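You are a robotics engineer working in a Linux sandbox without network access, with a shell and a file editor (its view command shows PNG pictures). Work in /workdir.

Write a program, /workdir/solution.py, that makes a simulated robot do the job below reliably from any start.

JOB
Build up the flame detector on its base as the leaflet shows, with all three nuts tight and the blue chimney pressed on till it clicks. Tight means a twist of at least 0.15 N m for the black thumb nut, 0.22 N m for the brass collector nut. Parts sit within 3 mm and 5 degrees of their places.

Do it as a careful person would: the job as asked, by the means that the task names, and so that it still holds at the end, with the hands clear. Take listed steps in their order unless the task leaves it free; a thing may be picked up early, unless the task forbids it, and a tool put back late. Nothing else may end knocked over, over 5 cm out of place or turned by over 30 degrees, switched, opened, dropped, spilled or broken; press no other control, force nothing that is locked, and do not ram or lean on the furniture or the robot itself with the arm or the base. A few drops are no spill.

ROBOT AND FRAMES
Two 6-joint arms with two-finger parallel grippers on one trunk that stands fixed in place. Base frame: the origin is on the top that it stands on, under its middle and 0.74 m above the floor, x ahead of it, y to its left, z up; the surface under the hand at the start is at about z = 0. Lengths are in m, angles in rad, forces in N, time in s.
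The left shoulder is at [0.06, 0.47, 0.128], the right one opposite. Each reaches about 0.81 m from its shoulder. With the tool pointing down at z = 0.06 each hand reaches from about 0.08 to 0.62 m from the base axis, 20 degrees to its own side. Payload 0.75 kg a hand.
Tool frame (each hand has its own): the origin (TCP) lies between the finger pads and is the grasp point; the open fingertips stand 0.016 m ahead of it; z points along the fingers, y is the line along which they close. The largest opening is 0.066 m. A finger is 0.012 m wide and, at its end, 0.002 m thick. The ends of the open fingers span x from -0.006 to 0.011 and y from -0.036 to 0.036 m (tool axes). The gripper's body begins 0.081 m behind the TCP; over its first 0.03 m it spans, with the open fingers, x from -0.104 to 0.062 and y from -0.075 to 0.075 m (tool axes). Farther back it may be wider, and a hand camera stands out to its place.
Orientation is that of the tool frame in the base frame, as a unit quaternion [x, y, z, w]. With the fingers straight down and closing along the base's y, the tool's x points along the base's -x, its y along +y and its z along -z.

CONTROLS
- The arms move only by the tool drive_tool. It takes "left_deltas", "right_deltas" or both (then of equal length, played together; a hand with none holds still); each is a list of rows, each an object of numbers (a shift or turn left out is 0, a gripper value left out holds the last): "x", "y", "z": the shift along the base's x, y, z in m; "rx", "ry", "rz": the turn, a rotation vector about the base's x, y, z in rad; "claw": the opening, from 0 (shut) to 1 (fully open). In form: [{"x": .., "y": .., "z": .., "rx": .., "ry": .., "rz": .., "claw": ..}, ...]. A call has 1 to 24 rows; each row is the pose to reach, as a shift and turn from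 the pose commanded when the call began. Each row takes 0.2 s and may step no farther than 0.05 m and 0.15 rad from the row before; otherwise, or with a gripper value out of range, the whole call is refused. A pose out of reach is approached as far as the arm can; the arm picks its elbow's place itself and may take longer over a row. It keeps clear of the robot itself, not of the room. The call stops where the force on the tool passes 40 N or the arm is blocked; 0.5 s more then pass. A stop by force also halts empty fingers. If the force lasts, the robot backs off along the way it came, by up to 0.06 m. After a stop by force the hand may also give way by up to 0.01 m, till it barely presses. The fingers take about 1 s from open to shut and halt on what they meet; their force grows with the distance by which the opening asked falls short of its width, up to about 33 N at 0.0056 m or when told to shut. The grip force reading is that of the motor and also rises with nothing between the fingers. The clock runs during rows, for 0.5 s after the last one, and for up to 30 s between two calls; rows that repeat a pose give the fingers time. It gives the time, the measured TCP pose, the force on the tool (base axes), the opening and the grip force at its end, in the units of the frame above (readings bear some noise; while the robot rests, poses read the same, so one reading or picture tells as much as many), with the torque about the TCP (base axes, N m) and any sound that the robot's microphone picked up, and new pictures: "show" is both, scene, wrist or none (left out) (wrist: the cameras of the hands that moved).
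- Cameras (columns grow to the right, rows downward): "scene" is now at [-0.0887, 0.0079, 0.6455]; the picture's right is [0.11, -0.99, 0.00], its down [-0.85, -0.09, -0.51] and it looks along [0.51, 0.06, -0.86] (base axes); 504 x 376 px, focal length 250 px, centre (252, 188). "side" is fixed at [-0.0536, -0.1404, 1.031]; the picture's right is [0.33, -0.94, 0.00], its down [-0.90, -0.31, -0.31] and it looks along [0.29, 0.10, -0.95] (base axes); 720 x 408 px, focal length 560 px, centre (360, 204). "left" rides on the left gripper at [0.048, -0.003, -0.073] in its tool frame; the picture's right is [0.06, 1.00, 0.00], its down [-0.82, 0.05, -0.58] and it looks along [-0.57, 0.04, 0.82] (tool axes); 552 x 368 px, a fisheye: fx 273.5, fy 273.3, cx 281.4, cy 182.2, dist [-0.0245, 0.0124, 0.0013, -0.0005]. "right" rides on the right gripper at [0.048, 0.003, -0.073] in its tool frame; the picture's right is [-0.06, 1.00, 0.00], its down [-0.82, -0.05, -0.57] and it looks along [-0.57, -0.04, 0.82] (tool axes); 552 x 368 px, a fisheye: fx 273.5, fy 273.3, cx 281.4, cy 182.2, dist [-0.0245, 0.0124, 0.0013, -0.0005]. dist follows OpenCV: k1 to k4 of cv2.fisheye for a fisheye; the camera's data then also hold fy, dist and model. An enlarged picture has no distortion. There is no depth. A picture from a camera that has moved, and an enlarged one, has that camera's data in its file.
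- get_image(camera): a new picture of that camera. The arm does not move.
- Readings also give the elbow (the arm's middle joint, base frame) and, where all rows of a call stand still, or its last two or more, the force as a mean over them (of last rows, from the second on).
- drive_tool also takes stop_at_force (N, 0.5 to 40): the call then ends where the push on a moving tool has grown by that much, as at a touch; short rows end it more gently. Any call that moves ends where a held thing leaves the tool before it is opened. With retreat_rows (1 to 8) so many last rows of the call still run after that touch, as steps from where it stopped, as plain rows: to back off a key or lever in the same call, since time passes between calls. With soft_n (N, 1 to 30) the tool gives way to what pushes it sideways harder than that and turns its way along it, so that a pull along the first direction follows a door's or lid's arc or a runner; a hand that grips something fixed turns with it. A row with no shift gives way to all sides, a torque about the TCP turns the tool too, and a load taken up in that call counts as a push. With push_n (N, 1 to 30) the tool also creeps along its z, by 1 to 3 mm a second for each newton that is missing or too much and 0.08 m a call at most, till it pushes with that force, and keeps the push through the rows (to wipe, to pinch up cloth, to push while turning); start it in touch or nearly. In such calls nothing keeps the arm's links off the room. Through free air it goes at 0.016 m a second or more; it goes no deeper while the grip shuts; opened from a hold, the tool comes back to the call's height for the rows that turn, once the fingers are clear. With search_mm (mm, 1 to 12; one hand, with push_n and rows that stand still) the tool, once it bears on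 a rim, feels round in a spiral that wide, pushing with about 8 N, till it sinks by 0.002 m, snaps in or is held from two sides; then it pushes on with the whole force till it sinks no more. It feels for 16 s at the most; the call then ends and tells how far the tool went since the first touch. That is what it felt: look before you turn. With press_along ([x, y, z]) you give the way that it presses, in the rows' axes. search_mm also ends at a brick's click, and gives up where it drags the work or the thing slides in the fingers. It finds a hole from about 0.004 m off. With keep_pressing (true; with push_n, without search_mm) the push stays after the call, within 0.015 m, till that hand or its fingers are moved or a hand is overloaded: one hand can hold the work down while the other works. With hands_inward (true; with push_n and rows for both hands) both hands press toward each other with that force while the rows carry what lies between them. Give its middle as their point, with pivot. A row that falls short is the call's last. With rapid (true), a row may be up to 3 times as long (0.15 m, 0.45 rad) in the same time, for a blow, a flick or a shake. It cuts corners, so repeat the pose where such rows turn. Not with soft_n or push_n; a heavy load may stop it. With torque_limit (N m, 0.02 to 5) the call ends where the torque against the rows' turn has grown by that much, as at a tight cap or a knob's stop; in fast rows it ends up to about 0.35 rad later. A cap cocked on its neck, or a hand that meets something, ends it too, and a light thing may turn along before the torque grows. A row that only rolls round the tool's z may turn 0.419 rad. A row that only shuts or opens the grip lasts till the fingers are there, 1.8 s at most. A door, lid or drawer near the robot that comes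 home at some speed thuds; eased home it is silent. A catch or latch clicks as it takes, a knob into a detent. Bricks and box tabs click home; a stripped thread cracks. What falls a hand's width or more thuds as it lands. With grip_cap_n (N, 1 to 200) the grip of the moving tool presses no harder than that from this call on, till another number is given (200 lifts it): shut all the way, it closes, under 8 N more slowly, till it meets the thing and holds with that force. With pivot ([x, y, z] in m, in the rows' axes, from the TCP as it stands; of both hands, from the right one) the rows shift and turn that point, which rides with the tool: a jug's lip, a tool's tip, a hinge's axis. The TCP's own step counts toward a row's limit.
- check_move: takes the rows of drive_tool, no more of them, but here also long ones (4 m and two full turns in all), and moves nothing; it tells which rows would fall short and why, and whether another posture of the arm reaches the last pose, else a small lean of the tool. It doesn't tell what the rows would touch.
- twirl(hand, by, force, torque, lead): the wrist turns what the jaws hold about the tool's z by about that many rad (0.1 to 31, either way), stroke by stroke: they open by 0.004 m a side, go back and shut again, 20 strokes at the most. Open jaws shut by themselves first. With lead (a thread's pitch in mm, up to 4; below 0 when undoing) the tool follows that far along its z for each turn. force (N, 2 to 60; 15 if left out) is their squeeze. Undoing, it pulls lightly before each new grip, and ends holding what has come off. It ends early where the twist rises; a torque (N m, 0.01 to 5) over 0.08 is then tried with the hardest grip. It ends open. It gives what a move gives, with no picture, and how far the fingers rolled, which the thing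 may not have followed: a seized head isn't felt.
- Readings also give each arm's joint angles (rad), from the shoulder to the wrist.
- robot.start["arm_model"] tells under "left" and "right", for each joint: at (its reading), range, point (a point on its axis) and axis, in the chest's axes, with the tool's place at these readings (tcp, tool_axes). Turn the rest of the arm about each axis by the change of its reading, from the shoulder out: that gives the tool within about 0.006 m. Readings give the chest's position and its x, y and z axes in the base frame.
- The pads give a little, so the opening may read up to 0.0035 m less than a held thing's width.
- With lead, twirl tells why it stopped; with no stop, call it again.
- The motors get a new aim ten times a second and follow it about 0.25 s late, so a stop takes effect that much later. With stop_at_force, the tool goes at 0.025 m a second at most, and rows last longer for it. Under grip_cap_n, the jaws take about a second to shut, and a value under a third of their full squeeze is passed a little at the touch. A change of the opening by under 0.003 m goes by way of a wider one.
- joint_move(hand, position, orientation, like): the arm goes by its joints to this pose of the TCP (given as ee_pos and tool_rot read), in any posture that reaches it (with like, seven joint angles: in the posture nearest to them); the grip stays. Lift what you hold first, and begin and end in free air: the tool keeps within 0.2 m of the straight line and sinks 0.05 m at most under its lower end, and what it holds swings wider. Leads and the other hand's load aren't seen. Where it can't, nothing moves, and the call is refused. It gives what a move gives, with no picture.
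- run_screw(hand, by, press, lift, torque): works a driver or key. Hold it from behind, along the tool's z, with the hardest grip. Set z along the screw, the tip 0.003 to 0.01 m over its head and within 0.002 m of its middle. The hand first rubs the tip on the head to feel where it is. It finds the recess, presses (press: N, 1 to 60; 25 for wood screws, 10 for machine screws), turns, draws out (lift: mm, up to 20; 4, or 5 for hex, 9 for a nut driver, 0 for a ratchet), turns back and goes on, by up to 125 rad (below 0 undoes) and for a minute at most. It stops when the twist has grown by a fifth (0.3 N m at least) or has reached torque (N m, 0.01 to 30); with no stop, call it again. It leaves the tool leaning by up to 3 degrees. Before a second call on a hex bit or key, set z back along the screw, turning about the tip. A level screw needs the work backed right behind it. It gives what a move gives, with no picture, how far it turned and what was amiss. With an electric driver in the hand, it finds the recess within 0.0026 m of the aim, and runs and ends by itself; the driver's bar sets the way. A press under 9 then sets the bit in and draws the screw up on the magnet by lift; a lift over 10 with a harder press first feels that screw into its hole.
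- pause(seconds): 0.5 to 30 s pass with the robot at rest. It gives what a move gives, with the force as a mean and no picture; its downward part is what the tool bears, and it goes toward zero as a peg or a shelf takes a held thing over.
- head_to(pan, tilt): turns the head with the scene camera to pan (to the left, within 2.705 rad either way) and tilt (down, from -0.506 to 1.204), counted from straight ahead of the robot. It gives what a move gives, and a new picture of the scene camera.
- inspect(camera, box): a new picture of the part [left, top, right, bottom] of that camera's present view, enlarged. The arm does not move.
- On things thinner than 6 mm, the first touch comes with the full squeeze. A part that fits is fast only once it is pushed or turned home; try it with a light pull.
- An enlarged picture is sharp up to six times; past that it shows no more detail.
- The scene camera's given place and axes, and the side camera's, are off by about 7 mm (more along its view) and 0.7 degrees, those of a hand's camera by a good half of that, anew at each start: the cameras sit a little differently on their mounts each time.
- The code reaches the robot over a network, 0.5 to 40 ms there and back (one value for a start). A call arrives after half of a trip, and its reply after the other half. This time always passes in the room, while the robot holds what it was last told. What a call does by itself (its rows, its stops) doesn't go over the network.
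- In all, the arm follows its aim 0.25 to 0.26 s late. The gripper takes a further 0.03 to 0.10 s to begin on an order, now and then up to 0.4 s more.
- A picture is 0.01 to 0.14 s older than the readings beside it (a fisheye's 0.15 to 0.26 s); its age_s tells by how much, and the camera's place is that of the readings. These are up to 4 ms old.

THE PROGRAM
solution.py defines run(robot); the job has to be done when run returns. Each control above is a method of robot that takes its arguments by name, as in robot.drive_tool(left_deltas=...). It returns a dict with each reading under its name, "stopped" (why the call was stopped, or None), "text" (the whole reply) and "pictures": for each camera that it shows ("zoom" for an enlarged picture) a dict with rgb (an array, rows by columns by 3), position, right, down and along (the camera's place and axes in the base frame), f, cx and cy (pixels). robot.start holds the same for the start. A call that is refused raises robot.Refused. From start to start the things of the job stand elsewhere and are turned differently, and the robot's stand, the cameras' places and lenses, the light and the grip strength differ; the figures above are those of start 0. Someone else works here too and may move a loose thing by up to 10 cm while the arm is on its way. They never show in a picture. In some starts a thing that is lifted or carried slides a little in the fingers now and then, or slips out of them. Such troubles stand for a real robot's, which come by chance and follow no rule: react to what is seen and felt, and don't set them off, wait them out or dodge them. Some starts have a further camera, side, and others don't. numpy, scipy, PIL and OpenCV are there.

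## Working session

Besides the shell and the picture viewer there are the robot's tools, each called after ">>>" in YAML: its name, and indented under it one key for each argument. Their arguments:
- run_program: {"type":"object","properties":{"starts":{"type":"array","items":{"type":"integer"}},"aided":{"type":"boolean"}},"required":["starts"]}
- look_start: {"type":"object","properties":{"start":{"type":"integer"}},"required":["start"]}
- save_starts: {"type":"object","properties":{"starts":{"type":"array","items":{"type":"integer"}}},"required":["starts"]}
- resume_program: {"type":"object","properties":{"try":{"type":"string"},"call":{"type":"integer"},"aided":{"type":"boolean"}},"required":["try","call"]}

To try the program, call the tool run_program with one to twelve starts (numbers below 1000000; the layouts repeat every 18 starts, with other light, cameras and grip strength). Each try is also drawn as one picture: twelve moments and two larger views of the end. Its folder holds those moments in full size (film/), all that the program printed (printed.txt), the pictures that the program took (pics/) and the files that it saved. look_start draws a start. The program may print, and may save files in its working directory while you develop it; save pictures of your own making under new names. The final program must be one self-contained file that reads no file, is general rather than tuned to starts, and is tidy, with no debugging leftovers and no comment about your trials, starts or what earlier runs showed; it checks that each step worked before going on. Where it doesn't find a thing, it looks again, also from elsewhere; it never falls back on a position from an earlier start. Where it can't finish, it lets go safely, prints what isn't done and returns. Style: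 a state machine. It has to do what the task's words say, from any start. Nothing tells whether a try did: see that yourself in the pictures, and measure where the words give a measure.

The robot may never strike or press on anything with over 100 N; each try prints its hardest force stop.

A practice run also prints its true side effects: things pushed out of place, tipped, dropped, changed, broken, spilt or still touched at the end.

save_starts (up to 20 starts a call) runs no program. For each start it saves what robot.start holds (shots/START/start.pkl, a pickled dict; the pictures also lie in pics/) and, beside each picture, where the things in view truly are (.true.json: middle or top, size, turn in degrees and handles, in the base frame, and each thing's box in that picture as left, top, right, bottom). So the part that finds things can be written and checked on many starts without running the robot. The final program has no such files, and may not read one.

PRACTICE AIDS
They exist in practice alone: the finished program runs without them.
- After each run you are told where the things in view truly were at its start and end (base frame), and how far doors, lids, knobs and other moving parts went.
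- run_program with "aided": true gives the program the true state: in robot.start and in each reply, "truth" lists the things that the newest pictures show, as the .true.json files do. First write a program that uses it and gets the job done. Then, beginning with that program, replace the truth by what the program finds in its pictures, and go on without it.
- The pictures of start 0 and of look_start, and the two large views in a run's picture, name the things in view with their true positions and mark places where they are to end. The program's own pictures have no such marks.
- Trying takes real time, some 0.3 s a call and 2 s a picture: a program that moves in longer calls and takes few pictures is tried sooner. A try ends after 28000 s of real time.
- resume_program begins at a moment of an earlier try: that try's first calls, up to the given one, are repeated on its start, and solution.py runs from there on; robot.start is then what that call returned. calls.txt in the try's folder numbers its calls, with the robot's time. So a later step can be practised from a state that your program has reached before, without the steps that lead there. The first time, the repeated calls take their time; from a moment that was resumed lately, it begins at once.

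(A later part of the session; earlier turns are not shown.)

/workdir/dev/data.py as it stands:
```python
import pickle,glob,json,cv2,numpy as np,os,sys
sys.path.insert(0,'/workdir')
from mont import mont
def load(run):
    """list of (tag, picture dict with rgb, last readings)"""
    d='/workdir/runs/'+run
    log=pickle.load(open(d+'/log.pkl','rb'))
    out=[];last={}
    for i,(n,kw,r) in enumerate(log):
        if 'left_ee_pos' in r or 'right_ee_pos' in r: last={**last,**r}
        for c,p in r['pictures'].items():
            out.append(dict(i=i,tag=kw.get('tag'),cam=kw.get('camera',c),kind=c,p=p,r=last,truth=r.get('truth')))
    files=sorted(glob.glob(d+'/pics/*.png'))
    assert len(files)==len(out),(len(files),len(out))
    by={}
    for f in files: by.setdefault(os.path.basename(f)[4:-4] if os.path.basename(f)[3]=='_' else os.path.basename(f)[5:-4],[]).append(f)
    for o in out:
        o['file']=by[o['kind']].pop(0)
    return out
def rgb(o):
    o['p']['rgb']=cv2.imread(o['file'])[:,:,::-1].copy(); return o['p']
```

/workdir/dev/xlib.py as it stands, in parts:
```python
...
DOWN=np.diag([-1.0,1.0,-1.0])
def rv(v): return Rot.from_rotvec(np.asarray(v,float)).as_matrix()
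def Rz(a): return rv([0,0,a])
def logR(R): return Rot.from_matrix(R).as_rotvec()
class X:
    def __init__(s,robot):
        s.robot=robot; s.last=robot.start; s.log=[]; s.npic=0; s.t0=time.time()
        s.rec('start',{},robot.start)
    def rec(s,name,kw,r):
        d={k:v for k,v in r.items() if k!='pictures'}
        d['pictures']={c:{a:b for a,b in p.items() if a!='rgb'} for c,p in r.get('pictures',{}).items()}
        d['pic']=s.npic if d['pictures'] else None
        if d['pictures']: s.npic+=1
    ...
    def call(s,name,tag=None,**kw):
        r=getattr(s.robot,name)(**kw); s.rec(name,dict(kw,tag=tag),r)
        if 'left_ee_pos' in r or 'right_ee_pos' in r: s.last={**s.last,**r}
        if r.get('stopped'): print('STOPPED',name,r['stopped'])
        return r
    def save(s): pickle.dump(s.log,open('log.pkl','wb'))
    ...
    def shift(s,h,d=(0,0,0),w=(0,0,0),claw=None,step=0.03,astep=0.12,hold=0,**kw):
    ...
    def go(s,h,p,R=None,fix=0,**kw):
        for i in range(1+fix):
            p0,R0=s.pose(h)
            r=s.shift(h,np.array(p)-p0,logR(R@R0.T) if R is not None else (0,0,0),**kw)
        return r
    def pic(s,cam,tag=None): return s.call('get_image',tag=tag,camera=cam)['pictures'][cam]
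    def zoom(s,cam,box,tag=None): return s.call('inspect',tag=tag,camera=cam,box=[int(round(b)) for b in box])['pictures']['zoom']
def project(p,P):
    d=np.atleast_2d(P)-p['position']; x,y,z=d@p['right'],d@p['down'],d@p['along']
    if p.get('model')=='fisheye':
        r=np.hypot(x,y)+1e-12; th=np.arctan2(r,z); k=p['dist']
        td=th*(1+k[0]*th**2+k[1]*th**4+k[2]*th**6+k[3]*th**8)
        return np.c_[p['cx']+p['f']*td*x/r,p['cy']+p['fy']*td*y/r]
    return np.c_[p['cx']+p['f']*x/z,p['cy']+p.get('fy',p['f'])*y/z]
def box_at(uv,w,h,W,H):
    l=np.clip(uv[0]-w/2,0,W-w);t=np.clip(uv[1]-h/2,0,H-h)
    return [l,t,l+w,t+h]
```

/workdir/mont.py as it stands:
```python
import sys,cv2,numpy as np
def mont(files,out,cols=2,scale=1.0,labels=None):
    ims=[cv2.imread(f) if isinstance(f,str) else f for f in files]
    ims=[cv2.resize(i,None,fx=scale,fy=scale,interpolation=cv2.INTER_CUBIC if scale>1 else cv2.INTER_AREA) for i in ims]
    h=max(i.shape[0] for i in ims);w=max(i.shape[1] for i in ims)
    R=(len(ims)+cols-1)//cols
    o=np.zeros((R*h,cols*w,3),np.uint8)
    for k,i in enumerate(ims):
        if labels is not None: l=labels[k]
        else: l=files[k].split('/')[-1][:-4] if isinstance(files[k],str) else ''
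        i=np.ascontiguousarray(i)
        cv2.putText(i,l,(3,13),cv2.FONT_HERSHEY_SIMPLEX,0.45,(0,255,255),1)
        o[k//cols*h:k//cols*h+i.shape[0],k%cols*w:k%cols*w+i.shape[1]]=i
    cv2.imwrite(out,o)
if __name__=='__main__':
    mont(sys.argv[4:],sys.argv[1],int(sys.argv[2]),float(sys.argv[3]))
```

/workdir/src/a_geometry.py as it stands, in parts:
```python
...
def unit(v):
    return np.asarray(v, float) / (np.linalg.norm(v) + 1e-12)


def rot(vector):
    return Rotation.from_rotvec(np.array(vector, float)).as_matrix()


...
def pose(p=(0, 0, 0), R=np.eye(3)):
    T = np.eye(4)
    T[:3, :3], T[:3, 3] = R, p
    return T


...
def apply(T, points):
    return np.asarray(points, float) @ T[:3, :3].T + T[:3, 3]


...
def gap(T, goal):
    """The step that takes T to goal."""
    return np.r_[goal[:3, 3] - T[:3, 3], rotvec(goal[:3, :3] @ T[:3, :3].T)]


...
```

View /tmp/insul.png

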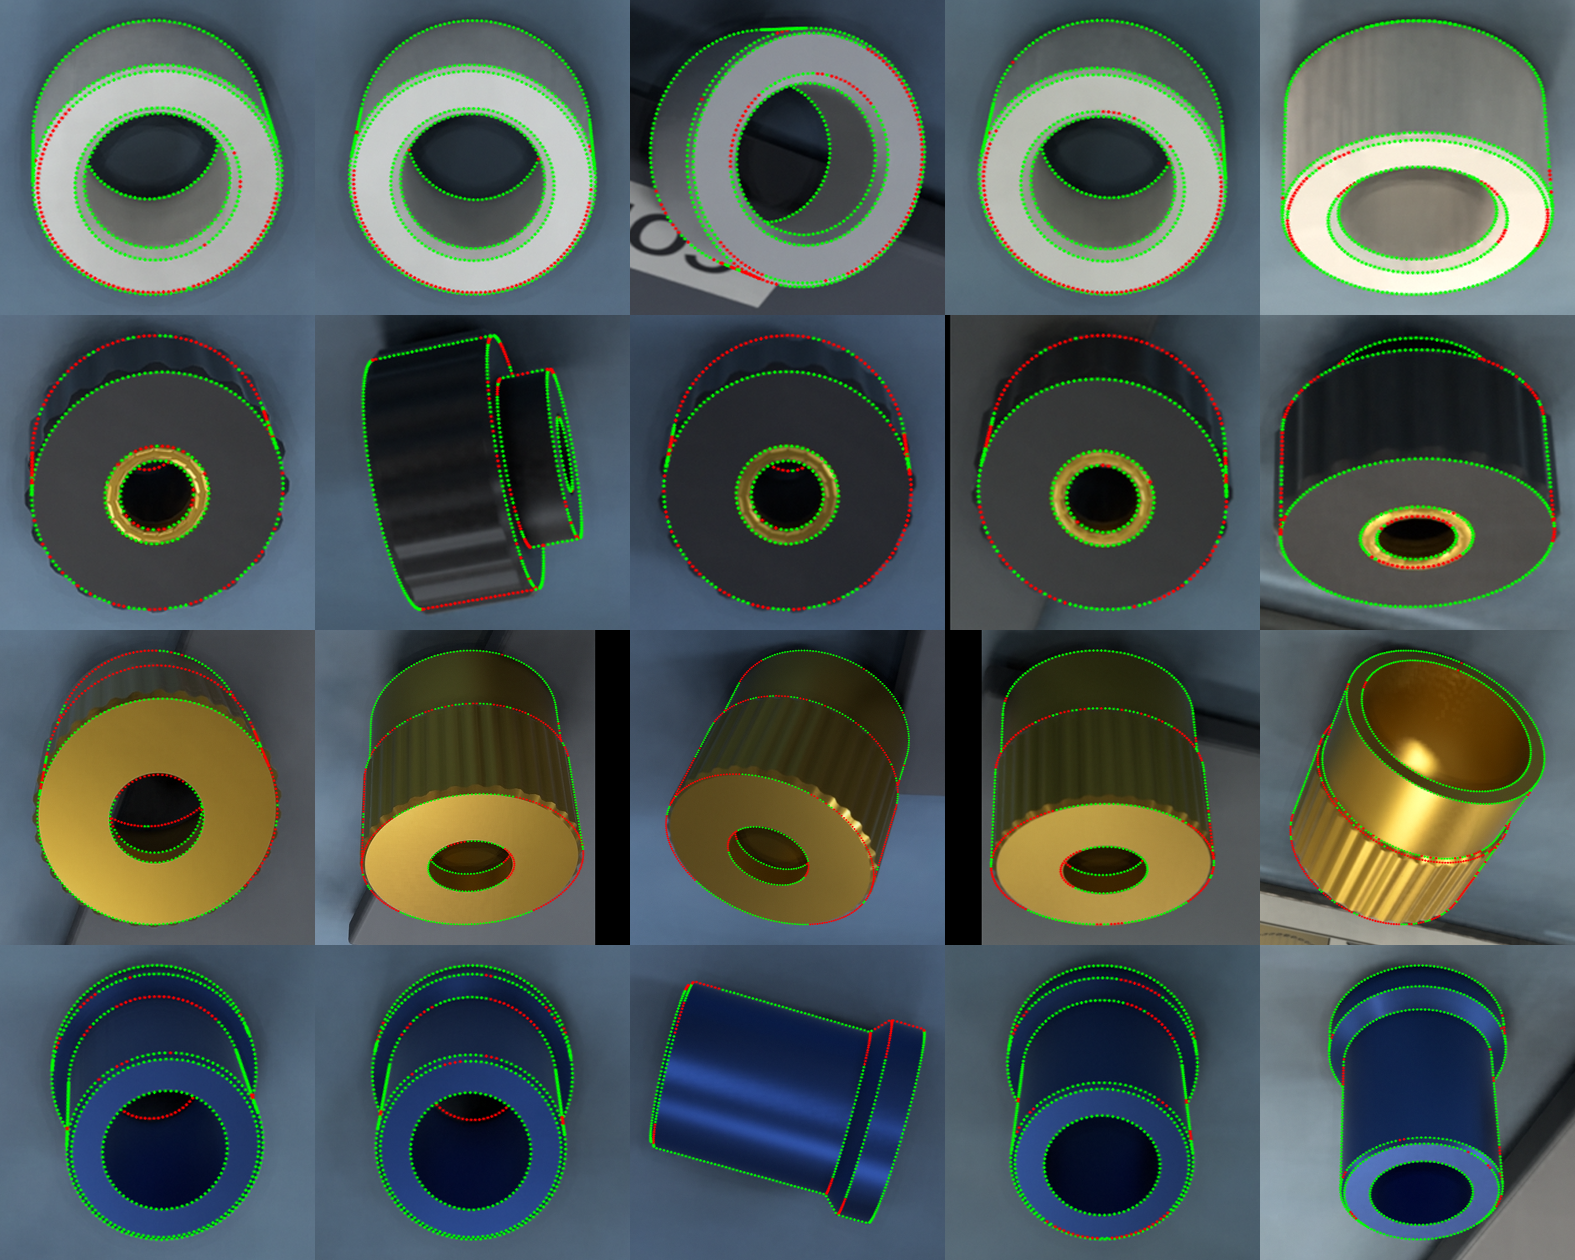

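View /tmp/tube.png

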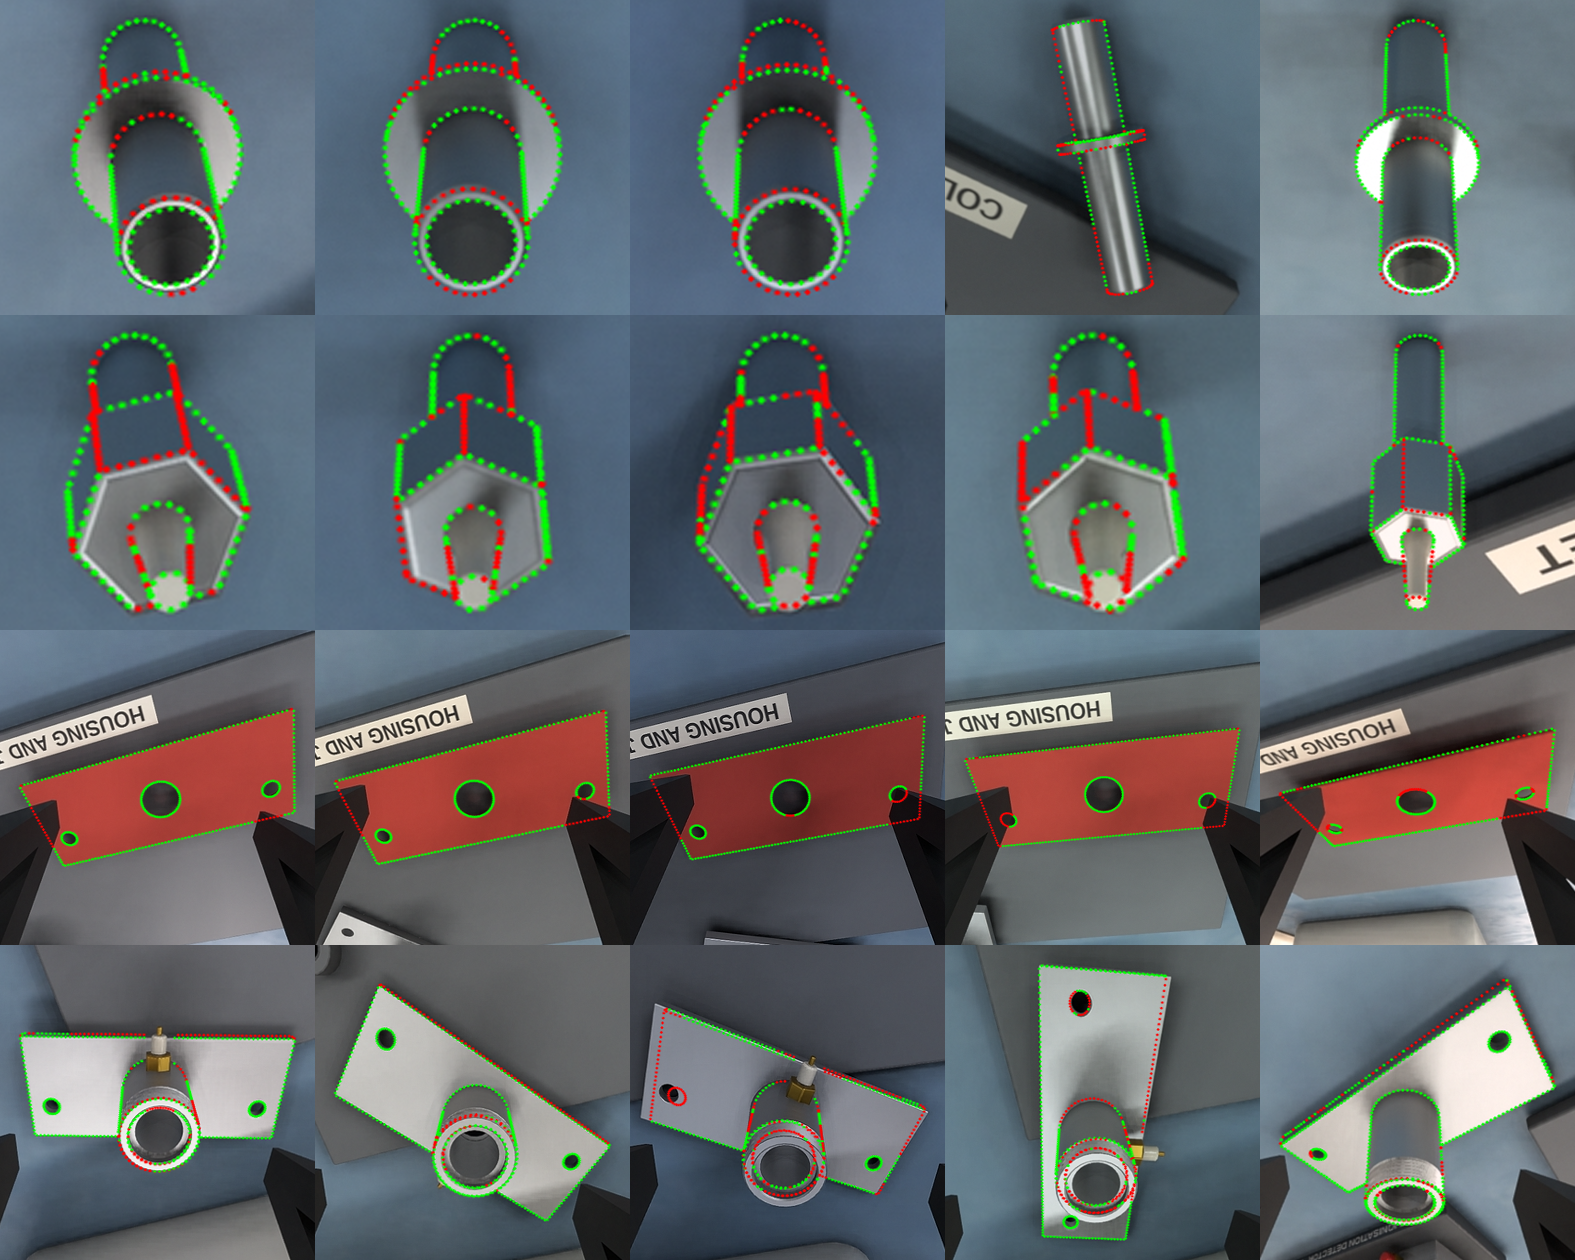

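```bash
cd /workdir
cd dev; cat > e4.py <<'E'
J6=[0,1,3,4,5,6]
class Chain:
    def __init__(s,start,h):
        m=start['arm_model'][h]; c=np.array(start['chest position'])
        s.at=np.array(m['at'])[J6]; s.pt=np.array(m['point'])[J6]+c; s.ax=np.array([unit(a) for a in np.array(m['axis'])[J6]])
        s.T0=pose(np.array(m['tcp'])+c,Rotation.from_matrix(np.array(m['tool_axes']).T).as_matrix())
    def fk(s,q):
        T=np.eye(4); P=[];A=[]
        for a,p,d in zip(s.ax,s.pt,q-s.at):
            P.append(apply(T,p));A.append(T[:3,:3]@a)
            R=rot(a*d); T=T@pose(p-R@p,R)
        T=T@s.T0; P=np.array(P);A=np.array(A)
        return T,np.r_[np.cross(A,T[:3,3]-P).T,A.T]
def run(robot):
    x=Xp(robot)
    try: main(x)
    finally: x.save()
def aim_box(p,pts,m=15):
    uv=project(p,pts); lo=uv.min(0)-m; hi=uv.max(0)+m
    lo=np.clip(lo,0,[500,330]); hi=np.clip(hi,lo+30,[552,368])
    return [lo[0],lo[1],hi[0],hi[1]]
def camfor(x,h):
    p0=x.robot.start['pictures'][h]; a=np.array(x.robot.start[h+'_ee_pos']); R0=Rot.from_quat(x.robot.start[h+'_tool_rot']).as_matrix()
    b,R=x.pose(h); D=R@R0.T
    return dict(p0,position=b+D@(p0['position']-a),right=D@p0['right'],down=D@p0['down'],along=D@p0['along'])
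def jmove(x,h,ch,dqs,tag=None,**kw):
    q=np.array(x.last[h+'_joint angles'])[J6]; T0=ch.fk(q)[0]
    rows=[dict(zip(('x','y','z','rx','ry','rz'),map(float,gap(T0,ch.fk(q+d)[0])))) for d in dqs]
    return x.call('drive_tool',tag=(tag,dqs[-1]),**{h+'_deltas':rows},**kw)
def main(x):
    TT={t['name']:t for t in x.robot.start['truth']}
    B=np.array(TT['detector base']['centre'])+[0,0,0.012]
    C=B+np.array([[a,b,0] for a in(-.04,.04) for b in(-.07,.07)])
    x.go('left',[0.25,0.45,0.25],DOWN); x.go('right',[0.25,-0.45,0.25],DOWN)
    for h in('left','right'):
        sg=1 if h=='left' else -1
        x.go(h,[0.15,sg*0.2,0.15],Rz(-sg*2.2)@DOWN)
        for c in (1,0.55,0.2,1):
            x.shift(h,claw=c,hold=3); x.zoom(h,[160,90,400,250],'fingers')
        x.go(h,[0.25,sg*0.45,0.25],DOWN)
    h='left' if B[1]>0.03 else 'right'; sg=1 if h=='left' else -1
    ch=Chain(x.robot.start,h)
    # gripper shape in the scene camera
    p=x.pic('scene')
    for yaw in(0,1.57):
        P=np.array([0.25,sg*0.15,0.17]); R=rv([0,-0.6,0])@Rz(-sg*yaw)@DOWN
        x.go(h,P,R,hold=2); x.shift(h,claw=0.45,hold=3)
        x.zoom('scene',box_at(project(p,P-R[:,2]*0.04)[0],126,94,504,376),'shape')
    x.go(h,[0.25,sg*0.15,0.17],DOWN,claw=1)
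    x.go(h,B+[0.015,0,0.065],DOWN,fix=1)
    for j in range(6):
        e=np.eye(6)[j]*0.04
        for s,n in((1,3),(-2,6),(2,6),(-1,3)):
            jmove(x,h,ch,[e*s*k/n for k in list(range(1,n+1))+[n]],'band')
    rng=np.random.default_rng(0)
    q=np.array(x.last[h+'_joint angles'])[J6]; J=ch.fk(q)[1]
    down=np.linalg.solve(J,[0,0,-0.012,0,0,0]); sgn=np.where(np.abs(down)>0.002,np.sign(down),1); back=-sgn*np.maximum(np.abs(down),0.03)
    print('down',down,'back',back)
    for i in range(12):
        d=np.r_[rng.uniform(-1,1,3)*0.0015*(i>2),0,0,0]; dq=np.linalg.solve(J,d)
        jmove(x,h,ch,[dq+back*f for f in(0.6,1,1,0.7,0.4,0.15,0,0,0)],'again')
        x.zoom(h,aim_box(camfor(x,h),C),'again')
    for i in range(6):
        x.shift(h,[0,0,-0.004],step=0.002,hold=2); x.zoom(h,aim_box(camfor(x,h),C),'down')
    for i in range(3):
        x.call('pause',seconds=1); x.zoom(h,aim_box(camfor(x,h),C),'wait')
    x.shift(h,[0,0,0.08])
    x.go(h,[0.25,sg*0.45,0.25],DOWN)
    h='left'
    t=TT['detector housing']; c=np.array(t['centre'])+[0,0,0.022]
    for tl in(0,-0.4):
        R=Rz(-0.5)@rv([0,tl,0])@DOWN
        x.go(h,c-R@np.array([-0.008,0,0.045]),R,hold=2); x.zoom(h,aim_box(camfor(x,h),[c],55),'housing')
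    x.shift(h,[0,0,0.06])
    t=TT['red gasket']; c=np.array(t['centre'])
    R=Rz(0)@rv([0,-0.7,0])@DOWN
    x.go(h,c-R@np.array([-0.008,0,0.1]),R,hold=2); x.zoom(h,aim_box(camfor(x,h),[c],90),'gasket')
    x.shift(h,[0,0,0.06])
    print('wall',time.time()-x.t0)
E
sed -i 's/^class X:/class Xp:/' xlib.py; cat ../src/a_geometry.py xlib.py e4.py > ../solution.py
```

```text
(no output)
```

>>> run_program:
  starts: [0,1,3,5,9,11]
  aided: true

```text
start 0: the program ran to its end; ended at 144 s after 108 calls; force stops 0; side effects: none; picture: runs/006_start0/film.png
truly, at the start (base frame, m): flame jet middle [0.338, -0.033, 0.02], turned -18.0 degrees; red gasket middle [0.223, 0.352, 0.019], turned -89.0 degrees; detector housing middle [0.336, 0.236, 0.036], turned -108.0 degrees; white insulator middle [0.348, -0.128, 0.011], turned 129.0 degrees; collector tube middle [0.149, 0.057, 0.033], turned -52.0 degrees; white insulator middle [0.063, -0.245, 0.006], turned 155.0 degrees; black thumb nut middle [0.327, -0.329, 0.007], turned 52.0 degrees; black thumb nut middle [0.155, -0.337, 0.007], turned -126.0 degrees; brass collector nut middle [0.254, -0.299, 0.027], turned -146.0 degrees; blue chimney middle [0.38, -0.065, 0.014], turned -178.0 degrees; detector base middle [0.255, 0.06, 0.03], turned -90.0 degrees; detector leaflet middle [0.537, -0.122, 0.133], turned -92.0 degrees; collector board middle [0.26, -0.19, 0.016], turned -90.0 degrees; teal t-shirt middle [0.558, 0.241, 0.054]; housing board middle [0.259, 0.315, 0.013], turned -89.0 degrees; white laundry tub middle [0.56, 0.23, 0.038], turned -90.0 degrees
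truly, at the end (base frame, m): flame jet middle [0.338, -0.033, 0.02], turned -18.0 degrees; red gasket middle [0.223, 0.352, 0.019], turned -89.0 degrees; detector housing middle [0.336, 0.236, 0.036], turned -108.0 degrees; white insulator middle [0.348, -0.128, 0.011], turned 129.0 degrees; collector tube middle [0.149, 0.057, 0.033], turned -52.0 degrees; white insulator middle [0.063, -0.245, 0.006], turned 155.0 degrees; black thumb nut middle [0.327, -0.329, 0.007], turned 52.0 degrees; black thumb nut middle [0.155, -0.337, 0.007], turned -126.0 degrees; brass collector nut middle [0.254, -0.299, 0.027], turned -146.0 degrees; blue chimney middle [0.38, -0.065, 0.014], turned -178.0 degrees; housing board middle [0.259, 0.315, 0.013], turned -89.0 degrees; detector base middle [0.255, 0.06, 0.03], turned -90.0 degrees; collector board middle [0.26, -0.19, 0.016], turned -90.0 degrees; teal t-shirt middle [0.558, 0.241, 0.054]
down [-5.35513285e-10  1.08958989e-02  2.40189501e-02 -1.19139982e-07
 -3.49148492e-02  3.45464918e-06] back [-0.03       -0.03       -0.03       -0.03        0.03491485 -0.03      ]
wall 224.29561948776245

start 1: the program ran to its end; ended at 145 s after 108 calls; force stops 0; side effects: none; picture: runs/006_start1/film.png
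truly, at the start (base frame, m): flame jet middle [0.128, -0.146, 0.02], turned 19.0 degrees; red gasket middle [0.219, 0.25, 0.019], turned -90.0 degrees; detector housing middle [0.355, 0.296, 0.033], turned -78.0 degrees; white insulator middle [0.371, -0.218, 0.006], turned -19.0 degrees; collector tube middle [0.174, 0.004, 0.033], turned 105.0 degrees; white insulator middle [0.297, -0.422, 0.006], turned 141.0 degrees; black thumb nut middle [0.236, -0.155, 0.007], turned -107.0 degrees; black thumb nut middle [0.185, -0.328, 0.017], turned -7.0 degrees; brass collector nut middle [0.37, -0.096, 0.017], turned 29.0 degrees; blue chimney middle [0.183, -0.266, 0.024], turned -142.0 degrees; detector base middle [0.255, -0.04, 0.03], turned -90.0 degrees; collector board middle [0.26, -0.29, 0.016], turned -90.0 degrees; housing board middle [0.255, 0.212, 0.013], turned -90.0 degrees; teal t-shirt middle [0.558, 0.141, 0.054]; detector leaflet middle [0.571, -0.238, 0.133], turned -99.0 degrees; white laundry tub middle [0.56, 0.13, 0.038], turned -90.0 degrees
truly, at the end (base frame, m): flame jet middle [0.128, -0.146, 0.02], turned 19.0 degrees; red gasket middle [0.219, 0.25, 0.019], turned -90.0 degrees; detector housing middle [0.355, 0.296, 0.033], turned -78.0 degrees; white insulator middle [0.371, -0.218, 0.006], turned -19.0 degrees; collector tube middle [0.174, 0.004, 0.033], turned 105.0 degrees; white insulator middle [0.297, -0.422, 0.006], turned 141.0 degrees; black thumb nut middle [0.236, -0.155, 0.007], turned -107.0 degrees; black thumb nut middle [0.185, -0.328, 0.017], turned -7.0 degrees; brass collector nut middle [0.37, -0.096, 0.017], turned 29.0 degrees; blue chimney middle [0.183, -0.266, 0.024], turned -142.0 degrees; housing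 board middle [0.255, 0.212, 0.013], turned -90.0 degrees; collector board middle [0.26, -0.29, 0.016], turned -90.0 degrees; detector base middle [0.255, -0.04, 0.03], turned -90.0 degrees; detector leaflet middle [0.571, -0.238, 0.133], turned -99.0 degrees; teal t-shirt middle [0.558, 0.141, 0.054]; white laundry tub middle [0.56, 0.13, 0.038], turned -90.0 degrees
down [ 1.10006043e-08  9.59814102e-03  2.52393109e-02  7.02762093e-05
 -3.48360045e-02 -3.22885779e-04] back [-0.03     -0.03     -0.03     -0.03      0.034836 -0.03    ]
wall 220.37287044525146

start 3: the program ran to its end; ended at 147 s after 108 calls; force stops 0; side effects: none; picture: runs/006_start3/film.png
truly, at the start (base frame, m): flame jet middle [0.32, 0.282, 0.02], turned -34.0 degrees; red gasket middle [0.174, 0.313, 0.019], turned -90.0 degrees; detector housing middle [0.1, 0.109, 0.026], turned 99.0 degrees; white insulator middle [0.01, -0.218, 0.006], turned 75.0 degrees; collector tube middle [0.319, -0.142, 0.033], turned 85.0 degrees; white insulator middle [0.323, -0.313, 0.006], turned 161.0 degrees; black thumb nut middle [0.251, -0.231, 0.017], turned 49.0 degrees; black thumb nut middle [0.275, -0.361, 0.007], turned -82.0 degrees; brass collector nut middle [0.16, -0.265, 0.027], turned -33.0 degrees; blue chimney middle [0.171, -0.378, 0.014], turned 84.0 degrees; detector leaflet middle [0.463, -0.191, 0.133], turned -87.0 degrees; detector base middle [0.205, 0.01, 0.03], turned -90.0 degrees; collector board middle [0.21, -0.24, 0.016], turned -90.0 degrees; teal t-shirt middle [0.508, 0.191, 0.054]; housing board middle [0.21, 0.275, 0.013], turned -90.0 degrees; white laundry tub middle [0.51, 0.18, 0.038], turned -90.0 degrees
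truly, at the end (base frame, m): flame jet middle [0.32, 0.282, 0.02], turned -34.0 degrees; red gasket middle [0.174, 0.313, 0.019], turned -90.0 degrees; detector housing middle [0.1, 0.109, 0.026], turned 99.0 degrees; white insulator middle [0.01, -0.218, 0.006], turned 75.0 degrees; collector tube middle [0.319, -0.142, 0.033], turned 85.0 degrees; white insulator middle [0.323, -0.313, 0.006], turned 161.0 degrees; black thumb nut middle [0.251, -0.231, 0.017], turned 49.0 degrees; black thumb nut middle [0.275, -0.361, 0.007], turned -82.0 degrees; brass collector nut middle [0.16, -0.265, 0.027], turned -33.0 degrees; blue chimney middle [0.171, -0.378, 0.014], turned 84.0 degrees; housing board middle [0.21, 0.275, 0.013], turned -90.0 degrees; collector board middle [0.21, -0.24, 0.016], turned -90.0 degrees; detector base middle [0.205, 0.01, 0.03], turned -90.0 degrees; detector leaflet middle [0.463, -0.191, 0.133], turned -87.0 degrees; teal t-shirt middle [0.508, 0.191, 0.054]; white laundry tub middle [0.51, 0.18, 0.038], turned -90.0 degrees
down [-5.14401901e-10  7.81455647e-03  2.71978680e-02  1.88206461e-05
 -3.50122819e-02 -1.01040726e-04] back [-0.03       -0.03       -0.03       -0.03        0.03501228 -0.03      ]
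wall 226.461270570755

start 5: the program ran to its end; ended at 145 s after 108 calls; force stops 0; side effects: none; picture: runs/006_start5/film.png
truly, at the start (base frame, m): flame jet middle [0.169, 0.314, 0.02], turned -72.0 degrees; red gasket middle [0.223, 0.244, 0.019], turned -89.0 degrees; detector housing middle [0.137, 0.095, 0.031], turned -127.0 degrees; white insulator middle [0.369, -0.04, 0.006], turned 173.0 degrees; collector tube middle [0.359, 0.048, 0.033], turned -71.0 degrees; white insulator middle [0.147, -0.153, 0.006], turned 16.0 degrees; black thumb nut middle [0.136, -0.312, 0.007], turned -157.0 degrees; black thumb nut middle [0.376, -0.083, 0.007], turned -111.0 degrees; brass collector nut middle [0.265, -0.2, 0.027], turned 4.0 degrees; blue chimney middle [0.257, -0.261, 0.024], turned 180.0 degrees; housing board middle [0.26, 0.207, 0.013], turned -89.0 degrees; detector base middle [0.255, -0.04, 0.03], turned -90.0 degrees; teal t-shirt middle [0.558, 0.141, 0.054]; collector board middle [0.26, -0.29, 0.016], turned -90.0 degrees; detector leaflet middle [0.532, -0.248, 0.133], turned -88.0 degrees; white laundry tub middle [0.56, 0.13, 0.038], turned -90.0 degrees
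truly, at the end (base frame, m): flame jet middle [0.169, 0.314, 0.02], turned -72.0 degrees; red gasket middle [0.223, 0.244, 0.019], turned -89.0 degrees; detector housing middle [0.137, 0.095, 0.031], turned -127.0 degrees; white insulator middle [0.369, -0.04, 0.006], turned 173.0 degrees; collector tube middle [0.359, 0.048, 0.033], turned -71.0 degrees; white insulator middle [0.147, -0.153, 0.006], turned 16.0 degrees; black thumb nut middle [0.136, -0.312, 0.007], turned -157.0 degrees; black thumb nut middle [0.376, -0.083, 0.007], turned -111.0 degrees; brass collector nut middle [0.265, -0.2, 0.027], turned 4.0 degrees; blue chimney middle [0.257, -0.261, 0.024], turned 180.0 degrees; housing board middle [0.26, 0.207, 0.013], turned -89.0 degrees; collector board middle [0.26, -0.29, 0.016], turned -90.0 degrees; detector base middle [0.255, -0.04, 0.03], turned -90.0 degrees; detector leaflet middle [0.532, -0.248, 0.133], turned -88.0 degrees; teal t-shirt middle [0.558, 0.141, 0.054]; white laundry tub middle [0.56, 0.13, 0.038], turned -90.0 degrees
down [-5.06957383e-11  9.76212611e-03  2.49979461e-02 -9.76073730e-07
 -3.47600722e-02 -1.45720953e-06] back [-0.03       -0.03       -0.03       -0.03        0.03476007 -0.03      ]
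wall 215.34833359718323

start 9: the program ran to its end; ended at 148 s after 108 calls; force stops 0; side effects: none; picture: runs/006_start9/film.png
truly, at the start (base frame, m): flame jet middle [0.193, 0.207, 0.03], turned 47.0 degrees; red gasket middle [0.174, 0.298, 0.019], turned -90.0 degrees; detector housing middle [0.287, 0.33, 0.036], turned 103.0 degrees; white insulator middle [0.298, -0.257, 0.011], turned 161.0 degrees; collector tube middle [0.313, 0.004, 0.033], turned 103.0 degrees; white insulator middle [0.034, -0.227, 0.006], turned 157.0 degrees; black thumb nut middle [0.312, 0.104, 0.007], turned 170.0 degrees; black thumb nut middle [0.081, -0.051, 0.007], turned 105.0 degrees; brass collector nut middle [0.288, -0.309, 0.027], turned -168.0 degrees; blue chimney middle [0.328, -0.092, 0.014], turned 145.0 degrees; teal t-shirt middle [0.508, 0.191, 0.054]; detector base middle [0.205, 0.01, 0.03], turned -90.0 degrees; white laundry tub middle [0.51, 0.18, 0.038], turned -90.0 degrees; detector leaflet middle [0.512, -0.18, 0.133], turned -90.0 degrees; housing board middle [0.21, 0.26, 0.013], turned -90.0 degrees; collector board middle [0.21, -0.24, 0.016], turned -90.0 degrees
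truly, at the end (base frame, m): flame jet middle [0.193, 0.207, 0.03], turned 47.0 degrees; red gasket middle [0.174, 0.298, 0.019], turned -90.0 degrees; detector housing middle [0.287, 0.33, 0.036], turned 103.0 degrees; white insulator middle [0.298, -0.257, 0.011], turned 161.0 degrees; collector tube middle [0.313, 0.004, 0.033], turned 103.0 degrees; white insulator middle [0.034, -0.227, 0.006], turned 157.0 degrees; black thumb nut middle [0.312, 0.104, 0.007], turned 170.0 degrees; black thumb nut middle [0.081, -0.051, 0.007], turned 105.0 degrees; brass collector nut middle [0.288, -0.309, 0.027], turned -168.0 degrees; blue chimney middle [0.328, -0.092, 0.014], turned 145.0 degrees; housing board middle [0.21, 0.26, 0.013], turned -90.0 degrees; collector board middle [0.21, -0.24, 0.016], turned -90.0 degrees; detector base middle [0.205, 0.01, 0.03], turned -90.0 degrees; detector leaflet middle [0.512, -0.18, 0.133], turned -90.0 degrees; teal t-shirt middle [0.508, 0.191, 0.054]; white laundry tub middle [0.51, 0.18, 0.038], turned -90.0 degrees
down [-6.88802194e-09  7.73792362e-03  2.72186963e-02  9.93880788e-06
 -3.49565461e-02 -7.47114871e-05] back [-0.03       -0.03       -0.03       -0.03        0.03495655 -0.03      ]
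wall 229.25723552703857

start 11: the program ran to its end; ended at 145 s after 108 calls; force stops 0; side effects: none; picture: runs/006_start11/film.png
truly, at the start (base frame, m): flame jet middle [0.37, -0.036, 0.02], turned 54.0 degrees; red gasket middle [0.237, 0.353, 0.019], turned -93.0 degrees; detector housing middle [0.123, 0.329, 0.026], turned -92.0 degrees; white insulator middle [0.308, -0.2, 0.016], turned 97.0 degrees; collector tube middle [0.332, 0.066, 0.033], turned -129.0 degrees; white insulator middle [0.114, -0.316, 0.006], turned -164.0 degrees; black thumb nut middle [0.267, -0.348, 0.007], turned 117.0 degrees; black thumb nut middle [0.138, -0.098, 0.007], turned -28.0 degrees; brass collector nut middle [0.226, -0.061, 0.017], turned 44.0 degrees; blue chimney middle [0.265, -0.26, 0.024], turned 18.0 degrees; detector base middle [0.255, 0.06, 0.03], turned -90.0 degrees; detector leaflet middle [0.522, -0.163, 0.133], turned -100.0 degrees; collector board middle [0.26, -0.19, 0.016], turned -90.0 degrees; housing board middle [0.27, 0.313, 0.013], turned -93.0 degrees; teal t-shirt middle [0.558, 0.241, 0.054]; white laundry tub middle [0.56, 0.23, 0.038], turned -90.0 degrees
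truly, at the end (base frame, m): flame jet middle [0.37, -0.036, 0.02], turned 54.0 degrees; red gasket middle [0.237, 0.353, 0.019], turned -93.0 degrees; detector housing middle [0.123, 0.329, 0.026], turned -92.0 degrees; white insulator middle [0.308, -0.2, 0.016], turned 97.0 degrees; collector tube middle [0.332, 0.066, 0.033], turned -129.0 degrees; white insulator middle [0.114, -0.316, 0.006], turned -164.0 degrees; black thumb nut middle [0.267, -0.348, 0.007], turned 117.0 degrees; black thumb nut middle [0.138, -0.098, 0.007], turned -28.0 degrees; brass collector nut middle [0.226, -0.061, 0.017], turned 44.0 degrees; blue chimney middle [0.265, -0.26, 0.024], turned 18.0 degrees; housing board middle [0.27, 0.313, 0.013], turned -93.0 degrees; detector base middle [0.255, 0.06, 0.03], turned -90.0 degrees; collector board middle [0.26, -0.19, 0.016], turned -90.0 degrees; teal t-shirt middle [0.558, 0.241, 0.054]; detector leaflet middle [0.522, -0.163, 0.133], turned -100.0 degrees; white laundry tub middle [0.56, 0.23, 0.038], turned -90.0 degrees
down [ 3.55742451e-08  1.06961109e-02  2.43192776e-02  6.63715053e-05
 -3.50145131e-02 -2.57345948e-04] back [-0.03       -0.03       -0.03       -0.03        0.03501451 -0.03      ]
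wall 221.73028326034546
```

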